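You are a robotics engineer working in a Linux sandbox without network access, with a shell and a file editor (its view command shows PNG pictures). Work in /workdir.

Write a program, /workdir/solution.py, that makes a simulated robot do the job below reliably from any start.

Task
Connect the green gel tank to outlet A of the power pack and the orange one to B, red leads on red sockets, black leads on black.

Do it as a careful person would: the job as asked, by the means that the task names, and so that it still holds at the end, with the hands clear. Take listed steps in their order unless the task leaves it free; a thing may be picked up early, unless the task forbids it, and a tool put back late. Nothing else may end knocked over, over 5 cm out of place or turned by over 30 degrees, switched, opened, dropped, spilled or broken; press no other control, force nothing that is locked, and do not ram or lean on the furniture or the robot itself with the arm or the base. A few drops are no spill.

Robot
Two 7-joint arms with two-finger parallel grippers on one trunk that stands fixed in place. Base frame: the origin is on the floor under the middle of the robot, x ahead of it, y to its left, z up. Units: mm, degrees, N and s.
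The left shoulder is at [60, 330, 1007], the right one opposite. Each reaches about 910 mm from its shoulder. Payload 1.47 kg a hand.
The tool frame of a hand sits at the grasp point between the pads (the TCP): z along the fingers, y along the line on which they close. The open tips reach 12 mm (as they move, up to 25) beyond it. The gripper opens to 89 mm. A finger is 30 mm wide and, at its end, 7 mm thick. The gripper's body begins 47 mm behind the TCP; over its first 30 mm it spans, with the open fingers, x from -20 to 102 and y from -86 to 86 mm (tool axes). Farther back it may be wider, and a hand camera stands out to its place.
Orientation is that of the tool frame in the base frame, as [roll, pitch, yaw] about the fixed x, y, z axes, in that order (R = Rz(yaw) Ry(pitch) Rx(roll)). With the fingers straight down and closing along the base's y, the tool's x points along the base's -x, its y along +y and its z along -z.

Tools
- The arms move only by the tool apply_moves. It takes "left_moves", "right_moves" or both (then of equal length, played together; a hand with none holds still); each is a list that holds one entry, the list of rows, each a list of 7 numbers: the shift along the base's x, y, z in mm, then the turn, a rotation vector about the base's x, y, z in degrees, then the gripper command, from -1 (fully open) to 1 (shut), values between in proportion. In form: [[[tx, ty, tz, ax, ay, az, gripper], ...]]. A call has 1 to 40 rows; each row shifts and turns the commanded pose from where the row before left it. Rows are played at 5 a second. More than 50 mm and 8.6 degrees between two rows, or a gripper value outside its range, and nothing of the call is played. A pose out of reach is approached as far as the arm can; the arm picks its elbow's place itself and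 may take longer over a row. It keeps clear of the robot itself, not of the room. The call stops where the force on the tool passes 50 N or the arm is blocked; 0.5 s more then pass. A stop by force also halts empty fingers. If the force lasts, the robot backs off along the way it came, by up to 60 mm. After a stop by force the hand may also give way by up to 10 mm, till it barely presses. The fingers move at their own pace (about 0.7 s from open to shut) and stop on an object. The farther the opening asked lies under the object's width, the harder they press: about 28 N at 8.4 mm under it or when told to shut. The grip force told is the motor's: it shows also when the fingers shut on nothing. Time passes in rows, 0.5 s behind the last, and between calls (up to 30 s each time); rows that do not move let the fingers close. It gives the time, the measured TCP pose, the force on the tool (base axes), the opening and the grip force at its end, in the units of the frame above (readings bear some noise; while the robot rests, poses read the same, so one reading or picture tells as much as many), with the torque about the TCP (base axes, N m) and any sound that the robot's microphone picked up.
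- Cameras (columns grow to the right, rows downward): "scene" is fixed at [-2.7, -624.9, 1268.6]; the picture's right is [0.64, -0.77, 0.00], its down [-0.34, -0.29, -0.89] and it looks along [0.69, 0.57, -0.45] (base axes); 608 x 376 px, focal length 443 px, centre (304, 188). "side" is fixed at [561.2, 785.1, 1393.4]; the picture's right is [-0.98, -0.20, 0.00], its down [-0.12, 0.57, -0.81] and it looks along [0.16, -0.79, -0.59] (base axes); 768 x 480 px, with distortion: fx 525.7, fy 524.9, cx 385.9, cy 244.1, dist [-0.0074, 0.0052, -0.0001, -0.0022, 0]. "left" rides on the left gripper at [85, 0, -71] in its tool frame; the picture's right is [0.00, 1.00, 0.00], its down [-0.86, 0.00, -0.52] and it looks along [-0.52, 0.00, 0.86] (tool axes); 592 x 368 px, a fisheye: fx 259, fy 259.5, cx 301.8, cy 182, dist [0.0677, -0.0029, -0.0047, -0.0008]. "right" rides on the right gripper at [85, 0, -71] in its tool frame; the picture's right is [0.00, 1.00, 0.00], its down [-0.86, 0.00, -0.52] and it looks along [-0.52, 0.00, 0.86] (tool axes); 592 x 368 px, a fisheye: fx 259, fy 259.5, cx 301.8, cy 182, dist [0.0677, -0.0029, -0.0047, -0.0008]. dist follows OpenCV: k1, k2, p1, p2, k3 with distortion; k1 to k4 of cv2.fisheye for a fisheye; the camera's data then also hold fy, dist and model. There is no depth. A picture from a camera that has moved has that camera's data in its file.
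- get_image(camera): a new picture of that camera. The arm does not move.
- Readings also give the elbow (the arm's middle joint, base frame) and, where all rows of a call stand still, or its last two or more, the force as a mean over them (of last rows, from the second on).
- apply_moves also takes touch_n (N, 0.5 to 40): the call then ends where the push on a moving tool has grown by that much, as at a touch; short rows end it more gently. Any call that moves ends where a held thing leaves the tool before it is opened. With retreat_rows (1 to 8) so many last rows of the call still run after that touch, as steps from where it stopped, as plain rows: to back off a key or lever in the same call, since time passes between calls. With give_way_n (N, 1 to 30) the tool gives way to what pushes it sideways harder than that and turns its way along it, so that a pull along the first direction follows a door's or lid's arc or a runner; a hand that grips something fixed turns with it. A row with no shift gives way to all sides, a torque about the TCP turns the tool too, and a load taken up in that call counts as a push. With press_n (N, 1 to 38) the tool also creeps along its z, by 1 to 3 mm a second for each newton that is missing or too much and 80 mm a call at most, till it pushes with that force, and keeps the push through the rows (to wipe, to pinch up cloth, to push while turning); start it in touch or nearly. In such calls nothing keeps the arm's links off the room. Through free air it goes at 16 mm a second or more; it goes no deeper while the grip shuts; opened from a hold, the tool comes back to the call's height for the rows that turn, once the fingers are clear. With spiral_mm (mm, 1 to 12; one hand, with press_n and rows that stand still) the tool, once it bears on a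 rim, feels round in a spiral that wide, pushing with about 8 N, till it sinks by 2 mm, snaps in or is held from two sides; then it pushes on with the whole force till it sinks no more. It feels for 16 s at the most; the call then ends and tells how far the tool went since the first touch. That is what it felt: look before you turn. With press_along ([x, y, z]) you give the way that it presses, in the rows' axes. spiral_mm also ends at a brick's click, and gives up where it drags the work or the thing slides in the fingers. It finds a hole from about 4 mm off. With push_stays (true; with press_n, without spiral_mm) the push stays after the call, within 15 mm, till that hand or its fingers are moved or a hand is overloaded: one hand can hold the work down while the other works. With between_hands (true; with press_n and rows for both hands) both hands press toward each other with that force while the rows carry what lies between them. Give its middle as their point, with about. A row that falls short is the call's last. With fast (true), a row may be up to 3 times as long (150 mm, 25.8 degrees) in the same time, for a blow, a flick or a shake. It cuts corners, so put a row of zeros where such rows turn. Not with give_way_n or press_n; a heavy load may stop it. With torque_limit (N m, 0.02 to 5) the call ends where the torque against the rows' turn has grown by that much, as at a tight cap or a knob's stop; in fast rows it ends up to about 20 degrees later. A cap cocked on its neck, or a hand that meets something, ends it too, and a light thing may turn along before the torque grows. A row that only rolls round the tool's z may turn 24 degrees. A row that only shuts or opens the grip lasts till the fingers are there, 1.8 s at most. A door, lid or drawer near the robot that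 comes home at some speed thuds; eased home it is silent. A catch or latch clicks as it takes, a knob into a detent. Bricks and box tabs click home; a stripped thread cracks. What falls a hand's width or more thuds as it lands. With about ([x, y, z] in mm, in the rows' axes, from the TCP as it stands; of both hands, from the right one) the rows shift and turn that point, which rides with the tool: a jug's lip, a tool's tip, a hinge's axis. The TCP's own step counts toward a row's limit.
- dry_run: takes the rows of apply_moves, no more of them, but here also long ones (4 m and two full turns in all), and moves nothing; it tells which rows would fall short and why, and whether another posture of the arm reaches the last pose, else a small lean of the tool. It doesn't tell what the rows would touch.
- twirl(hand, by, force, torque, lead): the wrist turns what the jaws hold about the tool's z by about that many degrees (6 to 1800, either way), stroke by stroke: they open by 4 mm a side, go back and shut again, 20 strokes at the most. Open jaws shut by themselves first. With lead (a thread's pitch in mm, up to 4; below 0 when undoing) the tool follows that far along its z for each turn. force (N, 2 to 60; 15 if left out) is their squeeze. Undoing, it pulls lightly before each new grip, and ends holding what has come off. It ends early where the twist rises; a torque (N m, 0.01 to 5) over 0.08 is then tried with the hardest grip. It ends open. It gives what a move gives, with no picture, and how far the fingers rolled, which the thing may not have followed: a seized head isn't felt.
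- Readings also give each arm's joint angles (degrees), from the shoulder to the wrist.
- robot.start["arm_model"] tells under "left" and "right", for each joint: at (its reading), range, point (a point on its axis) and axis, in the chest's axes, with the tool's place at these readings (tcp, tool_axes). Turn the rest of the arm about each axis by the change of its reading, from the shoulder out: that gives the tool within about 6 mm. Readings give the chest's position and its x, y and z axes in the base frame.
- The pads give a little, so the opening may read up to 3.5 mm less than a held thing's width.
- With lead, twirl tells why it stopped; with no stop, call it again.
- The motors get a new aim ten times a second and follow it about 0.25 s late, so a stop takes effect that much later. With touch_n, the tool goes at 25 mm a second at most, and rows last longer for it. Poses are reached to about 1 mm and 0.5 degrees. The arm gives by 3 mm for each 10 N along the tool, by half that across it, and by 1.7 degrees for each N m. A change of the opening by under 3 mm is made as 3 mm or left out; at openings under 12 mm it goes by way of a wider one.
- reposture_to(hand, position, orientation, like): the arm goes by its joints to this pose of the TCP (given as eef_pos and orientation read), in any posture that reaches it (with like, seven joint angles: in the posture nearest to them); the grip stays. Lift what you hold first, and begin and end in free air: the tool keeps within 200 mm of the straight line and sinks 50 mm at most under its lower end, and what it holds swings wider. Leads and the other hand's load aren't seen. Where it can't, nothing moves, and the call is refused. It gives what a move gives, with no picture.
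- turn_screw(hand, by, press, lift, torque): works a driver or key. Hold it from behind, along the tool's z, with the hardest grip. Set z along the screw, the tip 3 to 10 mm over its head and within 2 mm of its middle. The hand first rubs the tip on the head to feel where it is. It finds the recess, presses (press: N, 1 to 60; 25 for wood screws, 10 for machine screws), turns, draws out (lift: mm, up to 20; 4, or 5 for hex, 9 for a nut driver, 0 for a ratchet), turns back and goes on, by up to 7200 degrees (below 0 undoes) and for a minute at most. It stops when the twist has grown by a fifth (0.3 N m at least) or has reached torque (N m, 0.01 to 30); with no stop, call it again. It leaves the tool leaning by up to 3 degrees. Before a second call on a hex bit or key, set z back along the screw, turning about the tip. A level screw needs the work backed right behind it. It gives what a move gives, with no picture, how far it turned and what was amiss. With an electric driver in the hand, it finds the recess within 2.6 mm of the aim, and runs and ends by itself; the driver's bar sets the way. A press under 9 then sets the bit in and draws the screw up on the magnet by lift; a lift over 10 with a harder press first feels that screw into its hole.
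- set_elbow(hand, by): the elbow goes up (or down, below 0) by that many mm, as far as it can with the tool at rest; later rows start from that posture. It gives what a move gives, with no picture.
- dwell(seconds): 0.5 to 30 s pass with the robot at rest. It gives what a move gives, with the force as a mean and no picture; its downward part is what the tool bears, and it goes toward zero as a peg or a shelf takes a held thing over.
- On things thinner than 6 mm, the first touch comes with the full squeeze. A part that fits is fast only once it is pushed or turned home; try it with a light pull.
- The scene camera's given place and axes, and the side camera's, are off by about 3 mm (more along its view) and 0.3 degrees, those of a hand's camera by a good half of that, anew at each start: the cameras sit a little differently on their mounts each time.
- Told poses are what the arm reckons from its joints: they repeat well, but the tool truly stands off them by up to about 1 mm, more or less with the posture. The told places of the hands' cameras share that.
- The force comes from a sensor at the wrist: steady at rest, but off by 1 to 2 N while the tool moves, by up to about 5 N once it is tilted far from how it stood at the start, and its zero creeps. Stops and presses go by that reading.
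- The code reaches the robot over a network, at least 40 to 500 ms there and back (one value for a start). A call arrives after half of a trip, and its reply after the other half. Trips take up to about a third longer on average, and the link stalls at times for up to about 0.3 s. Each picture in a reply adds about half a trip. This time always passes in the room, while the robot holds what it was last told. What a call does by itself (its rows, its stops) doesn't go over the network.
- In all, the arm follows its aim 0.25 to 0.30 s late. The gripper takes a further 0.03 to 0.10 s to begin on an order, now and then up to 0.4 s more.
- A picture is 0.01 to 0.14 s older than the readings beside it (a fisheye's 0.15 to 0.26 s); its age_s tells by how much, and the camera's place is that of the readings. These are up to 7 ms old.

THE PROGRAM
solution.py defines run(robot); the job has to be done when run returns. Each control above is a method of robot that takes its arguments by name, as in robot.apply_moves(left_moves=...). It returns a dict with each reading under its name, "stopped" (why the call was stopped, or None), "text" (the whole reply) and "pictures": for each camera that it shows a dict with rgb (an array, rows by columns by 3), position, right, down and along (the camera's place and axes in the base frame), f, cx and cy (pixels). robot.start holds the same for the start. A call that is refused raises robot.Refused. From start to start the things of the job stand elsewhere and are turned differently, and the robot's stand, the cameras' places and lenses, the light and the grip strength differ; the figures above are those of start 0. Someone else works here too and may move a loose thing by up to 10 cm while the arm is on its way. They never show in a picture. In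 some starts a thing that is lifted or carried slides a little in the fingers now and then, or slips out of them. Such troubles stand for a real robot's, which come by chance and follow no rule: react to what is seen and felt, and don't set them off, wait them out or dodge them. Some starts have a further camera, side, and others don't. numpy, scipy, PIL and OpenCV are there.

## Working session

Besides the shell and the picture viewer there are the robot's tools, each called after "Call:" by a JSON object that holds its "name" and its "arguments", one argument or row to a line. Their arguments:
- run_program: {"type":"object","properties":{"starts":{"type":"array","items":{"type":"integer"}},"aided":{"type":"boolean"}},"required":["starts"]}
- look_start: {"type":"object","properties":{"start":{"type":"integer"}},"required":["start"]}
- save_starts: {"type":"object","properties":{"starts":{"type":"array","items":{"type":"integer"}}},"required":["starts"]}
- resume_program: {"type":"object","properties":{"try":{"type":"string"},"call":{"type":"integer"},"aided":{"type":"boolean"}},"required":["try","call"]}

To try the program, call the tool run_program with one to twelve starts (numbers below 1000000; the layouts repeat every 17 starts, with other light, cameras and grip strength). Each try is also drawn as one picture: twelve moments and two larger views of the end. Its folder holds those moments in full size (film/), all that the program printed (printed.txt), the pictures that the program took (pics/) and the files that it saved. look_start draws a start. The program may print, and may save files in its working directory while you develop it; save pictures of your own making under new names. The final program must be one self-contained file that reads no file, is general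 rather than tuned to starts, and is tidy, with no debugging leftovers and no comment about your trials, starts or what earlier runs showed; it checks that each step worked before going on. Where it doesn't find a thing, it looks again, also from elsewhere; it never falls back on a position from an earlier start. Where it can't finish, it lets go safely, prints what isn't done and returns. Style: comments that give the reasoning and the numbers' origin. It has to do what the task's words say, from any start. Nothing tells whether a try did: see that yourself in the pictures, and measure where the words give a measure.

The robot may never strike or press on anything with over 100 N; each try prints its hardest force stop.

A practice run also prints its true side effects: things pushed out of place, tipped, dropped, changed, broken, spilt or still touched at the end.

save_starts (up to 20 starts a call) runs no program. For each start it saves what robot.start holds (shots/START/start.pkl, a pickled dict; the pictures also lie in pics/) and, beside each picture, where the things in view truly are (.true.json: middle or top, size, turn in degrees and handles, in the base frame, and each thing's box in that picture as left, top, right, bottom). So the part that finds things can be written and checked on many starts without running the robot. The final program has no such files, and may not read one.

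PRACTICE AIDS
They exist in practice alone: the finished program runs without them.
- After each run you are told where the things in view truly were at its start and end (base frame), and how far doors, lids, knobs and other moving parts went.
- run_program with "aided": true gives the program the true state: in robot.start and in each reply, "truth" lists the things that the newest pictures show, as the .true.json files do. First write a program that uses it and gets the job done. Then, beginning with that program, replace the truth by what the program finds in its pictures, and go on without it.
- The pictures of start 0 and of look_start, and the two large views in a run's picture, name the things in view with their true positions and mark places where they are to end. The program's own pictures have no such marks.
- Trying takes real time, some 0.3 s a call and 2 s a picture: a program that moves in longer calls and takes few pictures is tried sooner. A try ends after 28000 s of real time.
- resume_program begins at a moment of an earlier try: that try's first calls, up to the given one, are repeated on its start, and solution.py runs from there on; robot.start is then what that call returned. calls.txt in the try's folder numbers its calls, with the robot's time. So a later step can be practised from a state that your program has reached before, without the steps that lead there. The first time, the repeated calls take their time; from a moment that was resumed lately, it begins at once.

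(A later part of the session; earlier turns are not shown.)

```bash
cd /workdir && cat src/50_worker.py
```

```text
# --------------------------------------------------------------------------------------- the job

class Worker:
    """A hand and its share of the job: the tank and the two leads on its side of the pack."""

    TANK_ROLL = 55      # the fingers point this far inward at a post, clear of the arm's line
    HOVER = 25          # from nearer than this the pin hides the socket's ring
    HOIST = 480         # at this height a lead of 470 mm and two plugs just hangs free
    DROOP = 85          # and hangs this far beyond the TCP, as the cable bends slowly
    HEEL = np.array([-14, 0, FINGERTIP])        # the fingertips' lower edge when they lean

    def __init__(self, hand, bench):
        self.hand, self.bench = hand, bench
        self.outward = hand.side * Y
        self.tank_name = None
        self.helper = None
        self.failed_spots = []
        self.lane = 165         # how far beside the tank's middle plugs are laid down
        self.rest = None        # the wrench in free air, while this hand holds the pack

    @property
    def tank(self):
        return self.bench.tanks[self.tank_name]

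    def beside(self, ahead, aside, height):
        """A place counted from the tank's middle, outward from the pack, and from the table."""
        return self.bench.level(self.tank.at + ahead * X + aside * self.outward, height)

    # --------------------------------------------------------------------------------- looking

    def home_pose(self):
        """Beside the pack and over the leads: from there the camera sees all of its side."""
        if self.bench.pack is None:
            return self.hand.chest + [540, 0, 30] + 320 * self.outward, (0, 20, 0)
        return self.bench.level(self.bench.pack.at - 175 * X + 320 * self.outward, 290), (0, 20, 0)

    def go_home(self):
        hand, (at, angles) = self.hand, self.home_pose()
        if norm(hand.tcp - at) > 5 or norm(hand.angles - angles) > 1:
            above = hand.within_reach([*hand.tcp[:2], max(hand.tcp[2], at[2] - 50)], hand.angles)
            # Pitching down before rolling back keeps the tool off the forearm's line, where the
            # wrist would flip.
            lowered = (hand.angles[0], min(hand.angles[1], 40), hand.angles[2])
            try:
                hand.go((above, None), ((2 * above + at) / 3, lowered), (at, angles))
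            except Trouble:
                hand.unwind(at, angles)
        joints = hand.read('joint angles')
        if max(abs(joints[2]), abs(joints[4])) > 30 or abs(joints[6]) > 60:
            hand.unwind(at, angles)

    def check_camera(self):
        """Pitched by 36 deg the camera sees the fingertips against the light table under them."""
        hand = self.hand
        for ahead in (115, 175):
            hand.go((self.home_pose()[0] + ahead * X, (0, 36, 0)))
            score, shift = find_camera_shift(hand.look(), float(hand.read('gripper_width')))
            if score > 0.4 and norm(shift) < 7:
                hand.camera_shift = shift
                break
        self.go_home()

    def feel_height(self):
        """Takes the table's height from a touch on the pack's top, which is sure to be bare."""
        hand, bench = self.hand, self.bench
        self.watch_pack()
        at = bench.level(bench.pack.at - 40 * X + 55 * self.outward, PACK_TOP + FINGERTIP)
        hand.go((at + 90 * UP, (0, 0, 0)), (at + 25 * UP, None))
        if hand.feel(at - 12 * UP, step=2):
            bench.table += hand.tcp[2] - at[2]
        self.go_home()

    def watch_pack(self):
        self.go_home()
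        at, angles = self.home_pose()
        for nearer in (0, 70, 130):
            if nearer:
                self.hand.go((at + nearer * (X / 2 - self.outward), angles))
            if self.bench.track_pack(self.hand.look()):
                break

    def overviews(self):
        """Yields the free plugs on this side as seen from home, then from other places."""
        hand, bench = self.hand, self.bench
        self.go_home()
        home, angles = self.home_pose()
        for ahead, aside in ((0, 0), (140, 40), (-30, 100), (0, -170)):
            if ahead:
                hand.go((home + ahead * X + aside * self.outward, angles))
            view = hand.look()
            bench.track_tank(view, self.tank_name)
            bench.track_pack(view)
            for height in (0, LID_TOP, PACK_TOP):
                middle = bench.level(view.tcp + 120 * X, height + PLUG_RADIUS)
                yield [plug for plug in bench.free_plugs(view, middle, (260, 330))
                       if (plug.at - bench.pack.at) @ self.outward > -PACK_HALF[1]
                       and (not height or bench.clearance(plug.at[None] - 8 * UP) < 0)]

    def lanes(self):
        """For each colour, how much of the other lead lies in the barest lane, and where that is.

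        Lanes begin where the open fingers clear the tank and end while the table surely goes on."""
        self.go_home()
        view = self.hand.look()
        self.bench.track_tank(view, self.tank_name)
        chart = Chart(view, self.beside(0, 160, 3), (130, 100), 1)
        red = cv2.dilate(np.uint8(excess(chart.red, chart.green) > 0.15), np.ones((5, 5))) > 0
        dark = chart.darkness(35) > 0.35
        plot = patch((-75, 15), (-15, 15), 1)

        def barest(other):
            clutter = cv2.GaussianBlur(np.float32(other), (0, 0), 10)
            return min((chart.read(clutter, plot, Pose(self.beside(0, aside, 3), 0))
                        + abs(aside - 165) / 3000, aside) for aside in range(125, 186, 5))

        return {'red': barest(dark & ~red), 'black': barest(dark & red)}

    def lead_order(self):
        """Red first, as its cable stays clear of the black post, unless black is in its lane."""
        lanes = self.lanes()
        return ('black', 'red') if lanes['red'][0] > lanes['black'][0] + 0.03 else ('red', 'black')

    # ---------------------------------------------------------------------------- taking a plug

    def grasp_pose(self, plug):
        """TCP and angles for a plug, and the room that they leave.

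        Beside a tank the hand leans away about the plug's axis; past 20 deg the lower finger
        would stand on the table with the plug out of the jaws."""
        heading = wrap(plug.heading, self.hand.bearing(plug.at))
        corners = [(GRIP_BACK + x, y * (SNUG / 2 + 7), FINGERTIP) for x in (-15, 15) for y in (-1, 1)]
        options = []
        for pitch in (plug.tilt, 0):
            for roll in sorted(range(-20, 21, 2), key=abs):
                angles = (heading, pitch, roll)
                axes = tool_axes(angles)
                depth = (lying_height(plug.tilt) + np.min(corners @ axes[2])) / axes[2, 2]
                at = plug.at - axes @ [-GRIP_BACK, 0, depth]
                room = self.bench.room(at, angles) if self.hand.reaches(at, angles) else -9
                options.append((at, angles, min(room, 4)))
        return max(options, key=lambda option: option[2])

    def failures_at(self, point):
        return sum(norm((point - spot)[:2]) < 15 for spot in self.failed_spots)

    def spot_plug(self, colour):
        """The handiest free plug of this colour."""
        def cost(plug):
            _, (_, _, roll), room = self.grasp_pose(plug)
            return (norm(plug.at - self.beside(0, self.lane, 0)) / 4 + 500 * plug.crowd + 30 * (4 - room)
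                    + 10 * max(abs(roll) - 14, 0) + 1000 * max(0.7 - plug.score, 0)
                    + 120 * self.failures_at(plug.at))

        for plugs in self.overviews():
            plugs = [plug for plug in plugs if plug.colour == colour
                     and (plug.score > 0.7 or not self.failures_at(plug.at))]
            if plugs:
                return min(plugs, key=cost)
        raise Trouble(f'no free {colour} plug was found')

    def view_plug(self, plug, aside, above):
        """A view from `aside` mm to the left of a plug's line."""
        hand = self.hand
        angles = (wrap(plug.heading, hand.bearing(plug.at)), 0, 0)
        at = plug.at + tool_axes(angles) @ [-25, -aside, -above]
        while self.bench.room(at, angles) < 20:
            at[2] += 10
        hand.go((hand.within_reach(at, angles), angles))
        return hand.look()

    def close_look(self, plug):
        """The plug as seen from above and from 40 deg aside, which tells its height and tilt.

        A plug lies tilted when its cable rises right behind it."""
        bench = self.bench
        for _ in range(2):
            top = self.view_plug(plug, 0, 115)
            seen = [other for other in bench.free_plugs(top, plug.at, (130, 130))
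                    if other.colour == plug.colour]
            if not seen:
                raise Trouble('the plug is not where it was seen')
            guess, plug = plug, min(seen, key=lambda other: norm(other.at - plug.at) - 20 * other.score)
            if norm(plug.at - guess.at) < 25:
                break
        # The side away from the tank and toward the robot is tried first.
        side = 1 if toward(plug.heading + 90) @ (self.outward - X) > 0 else -1
        for aside in (130 * side, -130 * side, 70 * side):
            fitted = fit_plug((top, self.view_plug(plug, aside, 95)), plug)
            if fitted and fitted.at[2] > bench.table - 3:
                # Lying on the table, it is at a height that is known better than it is seen.
                lying = bench.level(fitted.at, lying_height(fitted.tilt))
                return fitted._replace(at=top.onto(fitted.at, lying, UP)) \
                    if fitted.at[2] < lying[2] + 5 else fitted
        raise Trouble('two views of the plug do not agree')

    def grasp(self, plug):
        """Takes the plug and lifts it; tells whether it sits deep and square enough."""
        hand = self.hand
        at, angles, room = self.grasp_pose(plug)
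        if room < 0:
            raise Trouble('there is no room for the fingers at the plug')
        along, _, down = tool_axes(angles).T
        hand.go((at - 75 * down, angles))
        # What the fingertips touch is the table, or a cable that lies 4 mm thick on it.
        if hand.feel(at - 14 * down) or hand.feel(at + 6 * down, step=2) \
                and (at - hand.tcp) @ down > 8:
            raise Trouble('the fingers did not come down beside the plug')
        # With the jaws nearly shut, a finger that leans or stood on a cable may get lower.
        if (plug.at - hand.tcp) @ down > 21:
            hand.go((hand.tcp - 3 * down, None))
            hand.grip(SNUG)
            hand.feel(at + 6 * down, step=2)
        depth = (plug.at - hand.tcp) @ down + 0.5
        hand.grip(0)
        if not hand.holds_plug():
            raise Trouble('the fingers shut on no plug')
        hand.tip = np.array([-GRIP_BACK - TIP_TO_MIDDLE, 0, min(depth, FINGERTIP)])
        # Giving toward the cable keeps a lead that lies taut from pulling on its tank.
        hand.go((hand.tcp - 6 * down, None), (hand.tcp - 45 * down + 15 * along, None), step=10)
        # Square, a plug shows 9 to 11 mm of its pin; 7 mm at 6 deg askew, which jams in a socket.
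        return self.see_tip(hand.look(), 9) > 7.3 and depth < FINGERTIP - 1

    def see_tip(self, view, within):
        """Notes where the held pin's tip is; gives the length of pin seen, 0 for none."""
        if not self.hand.holds_plug():
            raise Trouble('the plug has slipped out')
        score, tip, length = find_tip(view, self.hand.tip, within)
        if score < 0.085:       # a pin gives 0.11 to 0.25, anything else under 0.06
            return 0
        self.hand.tip = tip
        return length

    def pick_up(self, colour):
        plug = self.spot_plug(colour)
        try:
            plug = self.close_look(plug)
            if not self.grasp(plug):
                raise Trouble('the plug sits badly in the fingers')
        except Trouble:
            self.failed_spots.append(plug.at)
            raise

    def put_down(self):
        """Lays the held plug in the lane, pin first, so that its cable trails flat behind it."""
        hand = self.hand
        start = hand.within_reach(self.beside(80, self.lane, 50), (0, 0, 0))
        lifted = self.bench.level(hand.tcp, max(hand.tcp[2] - self.bench.table, 200))
        hand.go((hand.within_reach(lifted, hand.angles), None),
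                (self.beside(0, self.lane, 200), (0, min(hand.angles[1], 20), hand.angles[2])),
                (start + 50 * UP, (0, 0, 0)), (start, None), step=25)
        hand.feel(self.beside(-50, self.lane, 45), newtons=2, step=10)
        hand.feel(self.bench.level(hand.tcp, FINGERTIP - 5))
        hand.grip(JAWS)

    # -------------------------------------------------------------------------------- carrying

    def plugging_pose(self, socket, gap):
        """TCP and angles that put the pin's tip `gap` in front of a socket."""
        mouth, inward = self.bench.mouth(socket)
        if socket.on_pack:
            angles = (self.bench.pack.heading - 180 * self.hand.side, 0, 0)
        else:
            angles = (0, 90, -self.TANK_ROLL * self.hand.side)
        return mouth - gap * inward - tool_axes(angles) @ self.hand.tip, angles

    def carry_to_tank(self, socket):
        """Hoists the whole lead, and on the way to the post lays its other end in the lane.

        Dragged along instead, that end may land by the tank's wall or the table's edge, or under
        the other lead."""
        hand, level = self.hand, self.bench.level
        at, angles = self.plugging_pose(socket, 70)
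        hoisting = (30 * hand.side, 40, 0)
        hanging = self.DROOP * toward(hoisting[0])
        # Hoisted over its bend, a lead slips out from under another and leaves that in place.
        bend = hand.tcp + 130 * toward(hand.angles[0]) - hanging
        top = hand.within_reach(level([max(bend[0], self.tank.at[0] - 60), bend[1]], self.HOIST), hoisting)
        hand.go((level(hand.tcp, max(hand.tcp[2] - self.bench.table, 140)), None),
                (level(top, 220), hoisting), step=25)
        self.peek()
        hand.haul((top, None))
        self.peek()
        hand.go((self.beside(-70, self.lane, self.HOIST) - hanging, None), step=12)
        self.peek()
        # Rolling first keeps the tool off the forearm's line, where the wrist would flip.
        hand.go((self.beside(30, self.lane - 20, 210), (0, 20, angles[2])), step=15)
        self.peek()
        hand.go((level(at + 110 * self.outward, 180), (0, 80, angles[2])), (at, angles), step=25)

    def peek(self):
        pass

    def carry_to_pack(self, socket):
        """Lifts the lead until it hangs free, and brings it across the tank.

        Its slack lies round a corner of the tank and may catch under the lid's rim.  It comes off
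        when lifted from beyond that corner, so the corners are tried in turn."""
        hand, level = self.hand, self.bench.level
        front = self.beside(-90, 75, 340)
        # Pitched, the hand reaches 140 mm farther.
        hand.go((level(hand.tcp, max(hand.tcp[2] - self.bench.table, 110)) + 30 * X, None),
                (self.beside(100, 130, 190), (0, 45, 0)), step=25)
        for ahead, aside in ((120, 130), (150, -70), (-150, 130)):
            low, high = (hand.within_reach(self.beside(ahead, aside, height), hand.angles)
                         for height in (200, 370))
            try:
                hand.haul((low, None), (high, None), (front, None))
                break
            except Trouble:
                if not hand.holds_plug():
                    raise
                # Toward the post the cable goes slack.
                hand.go((level((3 * hand.tcp + self.tank.at) / 4, 210), None), step=15)
        else:
            raise Trouble('the lead stays caught')
        hand.go((None, (0, 0, 0)))
        at, angles = self.plugging_pose(socket, 55)
        hand.haul((front - 20 * UP, (angles[0] * 0.75, 0, 0)),
                  (hand.within_reach(level(at, 190), angles), angles))

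    def approach(self, socket):
        """Comes to hover before the socket; gives the view from there and the hole in it."""
        hand, bench = self.hand, self.bench
        for attempt in range(3):
            if socket.on_pack:
                self.helper.watch_pack()
            elif attempt:
                at, angles = self.plugging_pose(socket, 60 + 25 * attempt)
                hand.go((at - (40 + 40 * attempt) * tool_axes(angles)[:, 2], angles), step=20)
                bench.track_tank(hand.look(), socket.tank)
            # At the pack the hand comes down farther out, so the slack falls before the face.
            at, angles = self.plugging_pose(socket, self.HOVER + 20 * socket.on_pack)
            hand.go(([*at[:2], hand.tcp[2]], angles), step=20)
            if not hand.feel(at, newtons=4, step=10):
                found = self.aim(socket, bench.mouth(socket)[0])
                if found:
                    return found
            hand.go((bench.level(hand.tcp, 170), None), step=15)
        raise Trouble('the socket was not found')

    def aim(self, socket, hole):
        """Hovers before a hole until it is seen straight ahead; gives that view and the hole."""
        hand, inward = self.hand, self.bench.mouth(socket)[1]
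        for _ in range(3):
            at = hole - self.HOVER * inward - tool_axes(hand.angles) @ hand.tip
            if norm(at - hand.tcp) > 2:
                hand.go((at, None), step=6)
            view = hand.look()
            if not self.see_tip(view, 8):
                raise Trouble('the pin is not seen between the fingers')
            score, seen, colour = find_hole(view, hole, inward)
            if score < 0.1 or colour != socket.colour:
                return None
            if norm(seen - hole) < 5:
                return view, seen
            hole = seen
        return None

    # ------------------------------------------------------------------------------ plugging in

    def hold_pack(self):
        """Presses the pack down and forward: alone it slides at 12 N, less than a plug takes.

        The hand leans back toward its own side, behind the middle, to leave room for the other."""
        hand, bench = self.hand, self.bench
        angles, back = (-55 * hand.side, 40, 0), toward(bench.pack.heading)
        at = bench.level(bench.pack.at + 20 * back, PACK_TOP) - tool_axes(angles) @ self.HEEL
        hand.opening = 0
        self.rest = None
        hand.go((at + 120 * UP, angles), (at + 30 * UP, None))
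        self.rest = hand.wrench
        if not hand.feel(at - 10 * UP, step=3):
            raise Trouble('the top of the pack was not felt')
        # An arm that has given by 35 mm counts as blocked, which limits the push far out.
        push = -32 * UP - 12 * back
        push *= min(1, 30 / norm(hand.compliance()[:3, :3] @ push))
        for share in (0.5, 1):
            hand.bear(share * push, self.HEEL, self.rest)
        hand.press(push, push_stays=True)

    def release_pack(self):
        hand = self.hand
        if self.rest is not None:
            hand.unload(self.HEEL, self.rest)
        hand.opening = JAWS
        self.go_home()

    def depth(self, hole, inward):
        return (self.hand.tcp + self.hand.axes @ self.hand.tip - hole) @ inward

    def enter(self, view, hole, inward):
        """Brings the pin 4 mm into its socket; gives the hole and the wrench in free air."""
        hand = self.hand
        square = tool_axes(hand.angles)

        def before(point, gap):
            return point - gap * inward - square @ hand.tip

        # A touch 6 mm beside the hole tells how far the face is, which one picture cannot.
        beside = hole + 6 * square[:, 1]
        hand.go((before(beside, 10), None), step=8)
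        if not hand.feel(before(beside, -12), newtons=2.5, step=1.5):
            raise Trouble('the pin met no face beside the socket')
        hole = view.onto(hole, hand.tcp + hand.axes @ hand.tip, inward)
        # The joints' play shows when they turn back, so the aim is trimmed on the way in.
        hand.go((before(beside, 4), None), (before(hole, 9), None), step=4)
        for gap in (5.5, 2.5):
            hand.go((before(hole, gap), None))
        rest = hand.wrench
        hand.feel(before(hole, -5), newtons=4, step=1.5)
        for push in (5, 7):
            if self.depth(hole, inward) < 3.5:
                hand.bear(push * inward, hand.tip, rest, inward)
        if self.depth(hole, inward) < 3.5:
            hand.press(8 * inward, spiral_mm=5)
            hand.bear(4 * inward, hand.tip, rest, inward)
        if self.depth(hole, inward) < 3.5:
            hand.unload(hand.tip, rest)
            raise Trouble('the pin missed the socket')
        return hole, rest

    def push_home(self, hole, inward, rest):
        """Pushes no harder than it takes, 4 N more at each stall, till the plug snaps in."""
        hand = self.hand
        hand.snapped = False
        push, advance, depth = 3, 2.5, self.depth(hole, inward)
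        # The spring only begins at 10 mm; before that, a hard push means that the pin is askew.
        while not hand.snapped and push < (42 if depth > 8.5 else 24) and depth < PIN + 3:
            if hand.bear(push * inward, hand.tip, rest, advance * inward):
                break
            before, depth = depth, self.depth(hole, inward)
            if depth > before + 0.7 and (rest - hand.wrench)[:3] @ inward < push + 2:
                advance = 2.5
            else:
                push, advance = push + 4, 0.5
        hand.unload(hand.tip, rest)
        return hand.snapped

    def plug_in(self, socket):
        hand, inward = self.hand, self.bench.mouth(socket)[1]
        view, hole = self.approach(socket)
        for attempt in range(2):
            try:
                hole, rest = self.enter(view, hole, inward)
                try:
                    if socket.on_pack:
                        self.helper.hold_pack()
                    if self.push_home(hole, inward, rest):
                        self.bench.seated.add(socket)
                        hand.grip(JAWS)
                        return
                finally:
                    if socket.on_pack:
                        self.helper.release_pack()
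                raise Trouble('the plug did not snap in')
            except Trouble:
                if socket in self.bench.seated:
                    raise
                hand.go((hand.tcp - (self.depth(hole, inward) + self.HOVER) * inward, None), step=4)
                found = attempt < 1 and self.aim(socket, hole)
                if not found:
                    raise
                view, hole = found

    def withdraw(self, socket):
        """Draws the open fingers straight back off the plug, then out from under its cable."""
        hand, level = self.hand, self.bench.level
        back = -hand.axes[:, 2]
        hand.go((hand.tcp + 45 * back - 4 * self.bench.mouth(socket)[1], None), step=12)
        clear = level(hand.tcp, 200) if socket.on_pack else level(hand.tcp + 80 * back, 170)
        hand.haul((hand.within_reach(clear, hand.angles), None))
        self.go_home()

    def connect(self, socket):
        """Fills one socket, starting again from the table whenever a step fails."""
        self.failed_spots = []
        for _ in range(6):
            try:
                if not socket.on_pack:
                    self.lane = self.lanes()[socket.colour][1]
                self.pick_up(socket.colour)
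                (self.carry_to_pack if socket.on_pack else self.carry_to_tank)(socket)
                self.plug_in(socket)
                self.withdraw(socket)
            except Trouble as trouble:
                print(f'{describe(socket)}: {trouble}')
                self.recover()
            if socket in self.bench.seated:
                return

    def recover(self):
        hand = self.hand
        try:
            if hand.holds_plug():
                self.put_down()
            hand.grip(JAWS)
            hand.go((hand.within_reach(hand.tcp - 50 * hand.axes[:, 2], hand.angles), None), step=15)
            self.go_home()
        except Trouble as trouble:
            print(f'While clearing the {hand.name} hand: {trouble}')

    def wire_tank(self):
        for colour in self.lead_order():
            post, outlet = (Socket(self.tank_name, colour, on_pack) for on_pack in (False, True))
            if post not in self.bench.seated:
                self.connect(post)
            if post in self.bench.seated and outlet not in self.bench.seated:
                self.connect(outlet)


def get_ready(workers, bench):
    """Sets the hands beside the work, checks their cameras and finds the bench's things."""
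    def survey(shifts):
        for shift in shifts:
            for worker in workers:
                at, angles = worker.home_pose()
                worker.hand.go((at + shift, angles))
            names = bench.survey([worker.hand.look() for worker in workers])
            if names:
                for worker, name in zip(workers, names):
                    worker.tank_name = name
                return True
        return False

    for worker in workers:
        x, _, z = worker.hand.tcp
        worker.hand.go(([x, worker.home_pose()[0][1], z + 20], None))
    if not survey(((0, 0, 0), (60, 0, 40), (-60, 80, 40), (0, -80, 40), (0, 80, 0))):
        raise Trouble('the tanks and the pack were not all found')
    for worker in workers:
        worker.check_camera()
    survey(((0, 0, 0), (-40, 0, 20)))
    min(workers, key=lambda worker: norm(worker.hand.shoulder - bench.pack.at)).feel_height()


def run(robot):
    link, bench = Link(robot), Bench()
    workers = [Worker(Hand(link, name), bench) for name in ('left', 'right')]
    workers[0].helper, workers[1].helper = workers[::-1]
    try:
        get_ready(workers, bench)
        for worker in sorted(workers, key=lambda worker: worker.tank_name):
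            worker.wire_tank()
    except Trouble as trouble:
        print(f'Stopped: {trouble}.')
    missing = [describe(socket) for place in SOCKET_LEFT for on_pack in (False, True)
               if (socket := Socket(*place, on_pack)) not in bench.seated]
    print('Not done: ' + '; '.join(missing) + '.' if missing else 'All eight plugs are in.')
```

```bash
cd /workdir; cat w/dev.py; diff w/src_011/50_worker.py src/50_worker.py | head -400
```

```text
# ======== development logging (never in the final build) ========
import pickle as _pk, time as _time, traceback as _tb, base64 as _b64
np.set_printoptions(precision=1, suppress=True, linewidth=250)
_log = open('log.txt', 'w', buffering=1)
_S = {'n': 0, 'calls': 0, 'truth': None, 'depth': 0, 'views': [], 'states': {}, 'W': []}
def _f(x):
    if isinstance(x, (Hand,)): return x.name
    if isinstance(x, (Worker,)): return x.hand.name
    if isinstance(x, (Bench,)): return ''
    if isinstance(x, View): return 'v%d' % x.n
    if isinstance(x, (float, np.floating)): return '%.2f' % x
    if isinstance(x, np.ndarray): return str(x).replace('  ', ' ')
    if isinstance(x, (tuple, list)): return '(' + ' '.join(_f(y) for y in x) + ')'
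    return str(x)
def _w(*a): _log.write(' ' * _S['depth'] + ' '.join(_f(x) for x in a) + '\n')
def _plain(x):
    if isinstance(x, (np.ndarray, np.generic)): return ('A', x.tolist())
    if isinstance(x, tuple) and hasattr(x, '_fields'): return ('N', type(x).__name__, [_plain(y) for y in x])
    if isinstance(x, dict): return ('D', {k: _plain(v) for k, v in x.items()})
    if isinstance(x, (tuple, list, set)): return ('L', type(x).__name__, [_plain(y) for y in x])
    return ('V', x)
def _back(x):
    if x[0] == 'A': return np.array(x[1]) if isinstance(x[1], list) else x[1]
    if x[0] == 'N': return globals()[x[1]](*[_back(y) for y in x[2]])
    if x[0] == 'D': return {k: _back(v) for k, v in x[1].items()}
    if x[0] == 'L': return {'tuple': tuple, 'list': list, 'set': set}[x[1]](_back(y) for y in x[2])
    return x[1]
def _state(w):
    W = sorted([w, w.helper], key=lambda w: w.hand.name)
    keep = lambda o, skip: {k: v for k, v in vars(o).items() if k not in skip}
    _S['states'][_S['calls']] = _plain(dict(bench=keep(w.bench, ()), hands=[keep(w.hand, ('link',)) for w in W], workers=[keep(w, ('hand', 'bench', 'helper')) for w in W]))
    _pk.dump(_S['states'], open('states.pkl', 'wb'))
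def _restore(robot, st):
    st = _back(st); link = Link(robot); bench = Bench(); vars(bench).update(st['bench']); W = []
    for h, w in zip(st['hands'], st['workers']):
        hand = Hand.__new__(Hand); vars(hand).update(h); hand.link = link
        k = Worker(hand, bench); vars(k).update(w); W.append(k)
    W[0].helper, W[1].helper = W[::-1]
    return W, bench
def _wrap(owner, name, enter=False):
    fn = getattr(owner, name) if owner else globals()[name]
    def g(*a, **k):
        if enter:
            _w('>', name, *a, 'call', _S['calls']); _S['depth'] += 1
            if isinstance(a[0], Worker): _state(a[0])
        try:
            r = fn(*a, **k)
        except Exception as e:
            if not getattr(e, 'seen', 0):
                e.seen = 1; _w('!!', name, repr(e), 'at', _S['calls'], '' if isinstance(e, Trouble) else _tb.format_exc())
            raise
        finally:
            if enter: _S['depth'] -= 1
        if not enter:
            if not (name == 'find_plugs' and len(a) > 3 and a[2] == (70, 70)): _w('=', name, *a, '->', r)
        elif r is not None: _w('<', name, r)
        return r
    if owner: setattr(owner, name, g)
    else: globals()[name] = g
for _n in [n for n in list(globals()) if n.startswith('find_')] + ['fit_plug']: _wrap(None, _n)
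for _n in 'wire_tank connect pick_up spot_plug close_look grasp carry_to_tank carry_to_pack approach hold_pack release_pack enter push_home put_down withdraw recover feel_height lanes tug regrip free_spot inspect rescue'.split():
    if hasattr(Worker, _n): _wrap(Worker, _n, True)
_wrap(Hand, 'unwind')
_play, _look = Hand.play, Hand.look
def _p(self, steps, **o):
    r = _play(self, steps, **o); L = self.link.reply; ot = 'right' if self.name == 'left' else 'left'; F = np.array(L[ot + '_wrist_force'])
    _w('m%d' % _S['calls'], self.name[0], 't%.0f' % L['t'], len(steps), self.tcp, 'F', self.wrench[:3], 'w', '%.1f' % self.read('gripper_width'), *(['O', F, np.array(L[ot + '_eef_pos'])] if norm(F) > 12 else []), 'J', np.round(self.read('joint angles')).astype(int), *[k for k in o if k in ('spiral_mm', 'push_stays')], 'TOUCH' if 'changed by' in (L['stopped'] or '') else (L['stopped'] or '')[:120], L.get('heard') or '')
    return r
def _l(self):
    v = _look(self); _S['n'] += 1; v.n = _S['n']
    _S['views'].append(dict(n=v.n, hand=self.name, mount=self.mount, shift=self.camera_shift, width=float(self.read('gripper_width')), truth=_S['truth'], tip=self.tip, call=_S['calls']))
    _pk.dump(_S['views'], open('views.pkl', 'wb'))
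    T = _S['truth'] or []
    _w('v%d' % v.n, self.name, *[(t['name'][0], np.array(t['centre']).astype(int), int(t['yaw']), int(t['tilt'])) for t in T if 'plug' in t['name'] and norm(t['centre'] - v.tcp) < 420])
    if self.holds_plug():
        P = [t for t in T if 'plug' in t['name']]
        if P:
            t = min(P, key=lambda t: norm(t['centre'] - v.tcp)); _w('  held truth centre in tool', v.tool.T @ (t['centre'] - v.tcp), 'tilt', t['tilt'])
    return v
Hand.play, Hand.look = _p, _l
class _R:
    def __init__(s, r): s.r = r; s.start = r.start; s.Refused = r.Refused
    def __getattr__(s, n):
        def g(**k):
            _S['calls'] += 1; r = getattr(s.r, n)(**k)
            if n == 'get_image': _S['truth'] = r.pop('truth', None)
            else: r.pop('truth', None)
            return r
        return g
_run = run
def run(robot):
    t = _time.time()
    try: _run(_R(robot))
    except Exception: _w(_tb.format_exc()); print(_tb.format_exc()[-600:])
    _w('real', _time.time() - t)
8a9,10
>     HOIST = 480         # at this height a lead of 470 mm and two plugs just hangs free
>     DROOP = 85          # and hangs this far beyond the TCP, as the cable bends slowly
16a19
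>         self.lane = 165         # how far beside the tank's middle plugs are laid down
22a26,29
>     def beside(self, ahead, aside, height):
>         """A place counted from the tank's middle, outward from the pack, and from the table."""
>         return self.bench.level(self.tank.at + ahead * X + aside * self.outward, height)
> 
29c36
<         return self.bench.level(self.bench.pack.at - 120 * X + 320 * self.outward, 280), (0, 20, 0)
---
>         return self.bench.level(self.bench.pack.at - 175 * X + 320 * self.outward, 290), (0, 20, 0)
34,37c41
<             # Up first.  Far out the arm cannot rise straight, so it draws in as much as it must.
<             above = np.array([*hand.tcp[:2], max(hand.tcp[2], at[2] - 50)])
<             while not hand.reaches(above, hand.angles) and norm(above - at) > 30:
<                 above += (at - above) * [0.1, 0.1, 0]
---
>             above = hand.within_reach([*hand.tcp[:2], max(hand.tcp[2], at[2] - 50)], hand.angles)
52c56
<         for ahead in (60, 120):
---
>         for ahead in (115, 175):
84c88
<         for ahead, aside in ((0, 0), (90, 40), (-70, 100), (-40, -170)):
---
>         for ahead, aside in ((0, 0), (140, 40), (-30, 100), (0, -170)):
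91c95
<                 middle = bench.level(view.tcp + 70 * X, height + PLUG_RADIUS)
---
>                 middle = bench.level(view.tcp + 120 * X, height + PLUG_RADIUS)
95a100,118
>     def lanes(self):
>         """For each colour, how much of the other lead lies in the barest lane, and where that is.
> 
>         Lanes begin where the open fingers clear the tank and end while the table surely goes on."""
>         self.go_home()
>         view = self.hand.look()
>         self.bench.track_tank(view, self.tank_name)
>         chart = Chart(view, self.beside(0, 160, 3), (130, 100), 1)
>         red = cv2.dilate(np.uint8(excess(chart.red, chart.green) > 0.15), np.ones((5, 5))) > 0
>         dark = chart.darkness(35) > 0.35
>         plot = patch((-75, 15), (-15, 15), 1)
> 
>         def barest(other):
>             clutter = cv2.GaussianBlur(np.float32(other), (0, 0), 10)
>             return min((chart.read(clutter, plot, Pose(self.beside(0, aside, 3), 0))
>                         + abs(aside - 165) / 3000, aside) for aside in range(125, 186, 5))
> 
>         return {'red': barest(dark & ~red), 'black': barest(dark & red)}
> 
97,100c120,122
<         """The lead next to the tank goes first, so that the other is not drawn across it."""
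<         plugs = [plug for plug in next(self.overviews()) if plug.score > 0.6]
<         inner = min(plugs, key=lambda plug: plug.at @ self.outward, default=None)
<         return ('black', 'red') if inner and inner.colour == 'black' else ('red', 'black')
---
>         """Red first, as its cable stays clear of the black post, unless black is in its lane."""
>         lanes = self.lanes()
>         return ('black', 'red') if lanes['red'][0] > lanes['black'][0] + 0.03 else ('red', 'black')
109a132
>         corners = [(GRIP_BACK + x, y * (SNUG / 2 + 7), FINGERTIP) for x in (-15, 15) for y in (-1, 1)]
111,117c134,141
<         for roll in sorted(range(-20, 21, 2), key=abs):
<             lean = np.radians(abs(roll))
<             depth = FINGERTIP - (PLUG_RADIUS - (SNUG / 2 + 7) * np.sin(lean)) / np.cos(lean)
<             angles = (heading, 0, roll)
<             at = plug.at - tool_axes(angles) @ [-GRIP_BACK, 0, depth]
<             room = self.bench.room(at, angles) if self.hand.reaches(at, angles) else -9
<             options.append((at, angles, min(room, 4)))
---
>         for pitch in (plug.tilt, 0):
>             for roll in sorted(range(-20, 21, 2), key=abs):
>                 angles = (heading, pitch, roll)
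>                 axes = tool_axes(angles)
>                 depth = (lying_height(plug.tilt) + np.min(corners @ axes[2])) / axes[2, 2]
>                 at = plug.at - axes @ [-GRIP_BACK, 0, depth]
>                 room = self.bench.room(at, angles) if self.hand.reaches(at, angles) else -9
>                 options.append((at, angles, min(room, 4)))
124c148
<         """The handiest free plug.  Of two the inner one, which leaves the lead uncrossed."""
---
>         """The handiest free plug of this colour."""
127c151
<             return (plug.at @ self.outward + 500 * plug.crowd + 30 * (4 - room)
---
>             return (norm(plug.at - self.beside(0, self.lane, 0)) / 4 + 500 * plug.crowd + 30 * (4 - room)
137a162,171
>     def view_plug(self, plug, aside, above):
>         """A view from `aside` mm to the left of a plug's line."""
>         hand = self.hand
>         angles = (wrap(plug.heading, hand.bearing(plug.at)), 0, 0)
>         at = plug.at + tool_axes(angles) @ [-25, -aside, -above]
>         while self.bench.room(at, angles) < 20:
>             at[2] += 10
>         hand.go((hand.within_reach(at, angles), angles))
>         return hand.look()
> 
139,161c173,184
<         """The plug as seen from two places close above it, which also tells its height."""
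<         hand, bench = self.hand, self.bench
<         for _ in range(3):
<             sights = []
<             for aside, above in ((-60, 150), (0, 110)):
<                 angles = (wrap(plug.heading, hand.bearing(plug.at)), 0, 0)
<                 at = plug.at - 25 * toward(plug.heading) + aside * toward(angles[0] + 90) + above * UP
<                 while not hand.reaches(at, angles):
<                     at -= 10 * toward(hand.bearing(at))
<                 while bench.room(at, angles) < 20:
<                     at[2] += 10
<                 hand.go((at, angles))
<                 view = hand.look()
<                 seen = [other for other in bench.free_plugs(view, plug.at, (130, 130))
<                         if other.colour == plug.colour]
<                 if not seen:
<                     raise Trouble('the plug is not where it was seen')
<                 plug = min(seen, key=lambda other: norm(other.at - plug.at) - 20 * other.score)
<                 sights.append((view.eye, plug.at))
<             point, miss = nearest_point(*sights)
<             if miss < 3 and abs(point[2] - plug.at[2]) < 8:
<                 return plug
<             if miss < 3 and point[2] < bench.table:
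---
>         """The plug as seen from above and from 40 deg aside, which tells its height and tilt.
> 
>         A plug lies tilted when its cable rises right behind it."""
>         bench = self.bench
>         for _ in range(2):
>             top = self.view_plug(plug, 0, 115)
>             seen = [other for other in bench.free_plugs(top, plug.at, (130, 130))
>                     if other.colour == plug.colour]
>             if not seen:
>                 raise Trouble('the plug is not where it was seen')
>             guess, plug = plug, min(seen, key=lambda other: norm(other.at - plug.at) - 20 * other.score)
>             if norm(plug.at - guess.at) < 25:
163,164c186,194
<             if miss < 3:
<                 plug = plug._replace(at=point)
---
>         # The side away from the tank and toward the robot is tried first.
>         side = 1 if toward(plug.heading + 90) @ (self.outward - X) > 0 else -1
>         for aside in (130 * side, -130 * side, 70 * side):
>             fitted = fit_plug((top, self.view_plug(plug, aside, 95)), plug)
>             if fitted and fitted.at[2] > bench.table - 3:
>                 # Lying on the table, it is at a height that is known better than it is seen.
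>                 lying = bench.level(fitted.at, lying_height(fitted.tilt))
>                 return fitted._replace(at=top.onto(fitted.at, lying, UP)) \
>                     if fitted.at[2] < lying[2] + 5 else fitted
168c198
<         """Takes the plug and lifts it; tells whether it sits deep enough to be pushed."""
---
>         """Takes the plug and lifts it; tells whether it sits deep and square enough."""
173c203
<         down = tool_axes(angles)[:, 2]
---
>         along, _, down = tool_axes(angles).T
176,177c206,207
<         if hand.feel(at - 14 * down) or not hand.feel(at + 8 * down, step=2) \
<                 or (at - hand.tcp) @ down > 7:
---
>         if hand.feel(at - 14 * down) or hand.feel(at + 6 * down, step=2) \
>                 and (at - hand.tcp) @ down > 8:
189,190c219,222
<         hand.go((hand.tcp - 45 * down, None), step=10)
<         return self.see_tip(hand.look(), 9) and depth < FINGERTIP - 2
---
>         # Giving toward the cable keeps a lead that lies taut from pulling on its tank.
>         hand.go((hand.tcp - 6 * down, None), (hand.tcp - 45 * down + 15 * along, None), step=10)
>         # Square, a plug shows 9 to 11 mm of its pin; 7 mm at 6 deg askew, which jams in a socket.
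>         return self.see_tip(hand.look(), 9) > 7.3 and depth < FINGERTIP - 1
193c225
<         """Notes where the held pin's tip is; tells whether it was seen near its last place."""
---
>         """Notes where the held pin's tip is; gives the length of pin seen, 0 for none."""
196,199c228,232
<         score, tip = find_tip(view, self.hand.tip, within)
<         if score > 0.12:
<             self.hand.tip = tip
<         return score > 0.12
---
>         score, tip, length = find_tip(view, self.hand.tip, within)
>         if score < 0.085:       # a pin gives 0.11 to 0.25, anything else under 0.06
>             return 0
>         self.hand.tip = tip
>         return length
211,223d243
<     def free_spot(self):
<         """The barest place on the table in the strip beside the tank where the leads lie."""
<         self.go_home()
<         view = self.hand.look()
<         self.bench.track_tank(view, self.tank_name)
<         middle = self.bench.level(self.tank.at - 20 * X + (TANK_HALF[1] + 120) * self.outward, 0)
<         chart = Chart(view, middle, (120, 100), 2)
<         # Blurred and squared, a plug weighs much more than a cable.
<         clutter = cv2.GaussianBlur(np.float32(chart.darkness(35) > 0.35), (0, 0), 2) ** 2
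<         spots = [middle + [x, y, 0] for x in range(-40, 41, 20) for y in range(-30, 31, 15)]
<         return min(spots, key=lambda spot: norm(spot - middle) / 2e4 + chart.read(
<             clutter, patch((-45, 45), (-40, 40), 1, 2), Pose(spot, 0)))
< 
225,228c245,253
<         """Lays the held plug down in the open, its cable's end turned half toward the tank."""
<         hand, at = self.hand, self.free_spot() + FINGERTIP * UP
<         hand.go((at + 110 * UP, (-30 * hand.side, 0, 0)), (at + 50 * UP, None), step=25)
<         hand.feel(at - 5 * UP)
---
>         """Lays the held plug in the lane, pin first, so that its cable trails flat behind it."""
>         hand = self.hand
>         start = hand.within_reach(self.beside(80, self.lane, 50), (0, 0, 0))
>         lifted = self.bench.level(hand.tcp, max(hand.tcp[2] - self.bench.table, 200))
>         hand.go((hand.within_reach(lifted, hand.angles), None),
>                 (self.beside(0, self.lane, 200), (0, min(hand.angles[1], 20), hand.angles[2])),
>                 (start + 50 * UP, (0, 0, 0)), (start, None), step=25)
>         hand.feel(self.beside(-50, self.lane, 45), newtons=2, step=10)
>         hand.feel(self.bench.level(hand.tcp, FINGERTIP - 5))
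243,245c268,285
<         hand, (at, angles) = self.hand, self.plugging_pose(socket, 70)
<         lifted = self.bench.level(hand.tcp, max(hand.tcp[2] - self.bench.table, 140))
<         beside = self.bench.level(at + 110 * self.outward, 180)
---
>         """Hoists the whole lead, and on the way to the post lays its other end in the lane.
> 
>         Dragged along instead, that end may land by the tank's wall or the table's edge, or under
>         the other lead."""
>         hand, level = self.hand, self.bench.level
>         at, angles = self.plugging_pose(socket, 70)
>         hoisting = (30 * hand.side, 40, 0)
>         hanging = self.DROOP * toward(hoisting[0])
>         # Hoisted over its bend, a lead slips out from under another and leaves that in place.
>         bend = hand.tcp + 130 * toward(hand.angles[0]) - hanging
>         top = hand.within_reach(level([max(bend[0], self.tank.at[0] - 60), bend[1]], self.HOIST), hoisting)
>         hand.go((level(hand.tcp, max(hand.tcp[2] - self.bench.table, 140)), None),
>                 (level(top, 220), hoisting), step=25)
>         self.peek()
>         hand.haul((top, None))
>         self.peek()
>         hand.go((self.beside(-70, self.lane, self.HOIST) - hanging, None), step=12)
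>         self.peek()
247,248c287,292
<         hand.go((lifted, None), ((lifted + beside) / 2, (0, 20, angles[2])),
<                 (beside, (0, 80, angles[2])), (at, angles), step=25)
---
>         hand.go((self.beside(30, self.lane - 20, 210), (0, 20, angles[2])), step=15)
>         self.peek()
>         hand.go((level(at + 110 * self.outward, 180), (0, 80, angles[2])), (at, angles), step=25)
> 
>     def peek(self):
>         pass
251,252c295,298
<         """The cable lies in a bight at the tank's far corner, and a low pull would draw it under
<         the lid's rim.  So it is lifted from above that corner and crosses the tank hanging."""
---
>         """Lifts the lead until it hangs free, and brings it across the tank.
> 
>         Its slack lies round a corner of the tank and may catch under the lid's rim.  It comes off
>         when lifted from beyond that corner, so the corners are tried in turn."""
254,259c300,316
<         corner = self.tank.at + (TANK_HALF[0] + 10) * X + (TANK_HALF[1] + 60) * self.outward
<         front = self.tank.at - 90 * X + (TANK_HALF[1] + 20) * self.outward
<         # Pitched, the hand reaches 140 mm farther.  At 330 mm the 470 mm cable hangs free.
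<         hand.go((level(hand.tcp, max(hand.tcp[2] - self.bench.table, 150)), None),
<                 (level(corner, 170), (0, 40, 0)), step=25)
<         hand.haul((level(corner, 330), None), (level(front, 330), None))
---
>         front = self.beside(-90, 75, 340)
>         # Pitched, the hand reaches 140 mm farther.
>         hand.go((level(hand.tcp, max(hand.tcp[2] - self.bench.table, 110)) + 30 * X, None),
>                 (self.beside(100, 130, 190), (0, 45, 0)), step=25)
>         for ahead, aside in ((120, 130), (150, -70), (-150, 130)):
>             low, high = (hand.within_reach(self.beside(ahead, aside, height), hand.angles)
>                          for height in (200, 370))
>             try:
>                 hand.haul((low, None), (high, None), (front, None))
>                 break
>             except Trouble:
>                 if not hand.holds_plug():
>                     raise
>                 # Toward the post the cable goes slack.
>                 hand.go((level((3 * hand.tcp + self.tank.at) / 4, 210), None), step=15)
>         else:
>             raise Trouble('the lead stays caught')
262c319,320
<         hand.haul((level(front, 320), (angles[0] * 0.75, 0, 0)), (level(at, 190), angles))
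---
>         hand.haul((front - 20 * UP, (angles[0] * 0.75, 0, 0)),
>                   (hand.within_reach(level(at, 190), angles), angles))
292c350,351
<             self.see_tip(view, 6)
---
>             if not self.see_tip(view, 8):
>                 raise Trouble('the pin is not seen between the fingers')
369c428,429
<         while not hand.snapped and push < 42 and depth < PIN + 3:
---
>         # The spring only begins at 10 mm; before that, a hard push means that the pin is askew.
>         while not hand.snapped and push < (42 if depth > 8.5 else 24) and depth < PIN + 3:
383c443
<         for attempt in range(3):
---
>         for attempt in range(2):
401c461
<                 found = attempt < 2 and self.aim(socket, hole)
---
>                 found = attempt < 1 and self.aim(socket, hole)
411c471,472
<         hand.haul((level(hand.tcp, 200) if socket.on_pack else level(hand.tcp + 80 * back, 170), None))
---
>         clear = level(hand.tcp, 200) if socket.on_pack else level(hand.tcp + 80 * back, 170)
>         hand.haul((hand.within_reach(clear, hand.angles), None))
418a480,481
>                 if not socket.on_pack:
>                     self.lane = self.lanes()[socket.colour][1]
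435c498
<             hand.go((hand.tcp - 50 * hand.axes[:, 2], None), step=15)
---
>             hand.go((hand.within_reach(hand.tcp - 50 * hand.axes[:, 2], hand.angles), None), step=15)
```

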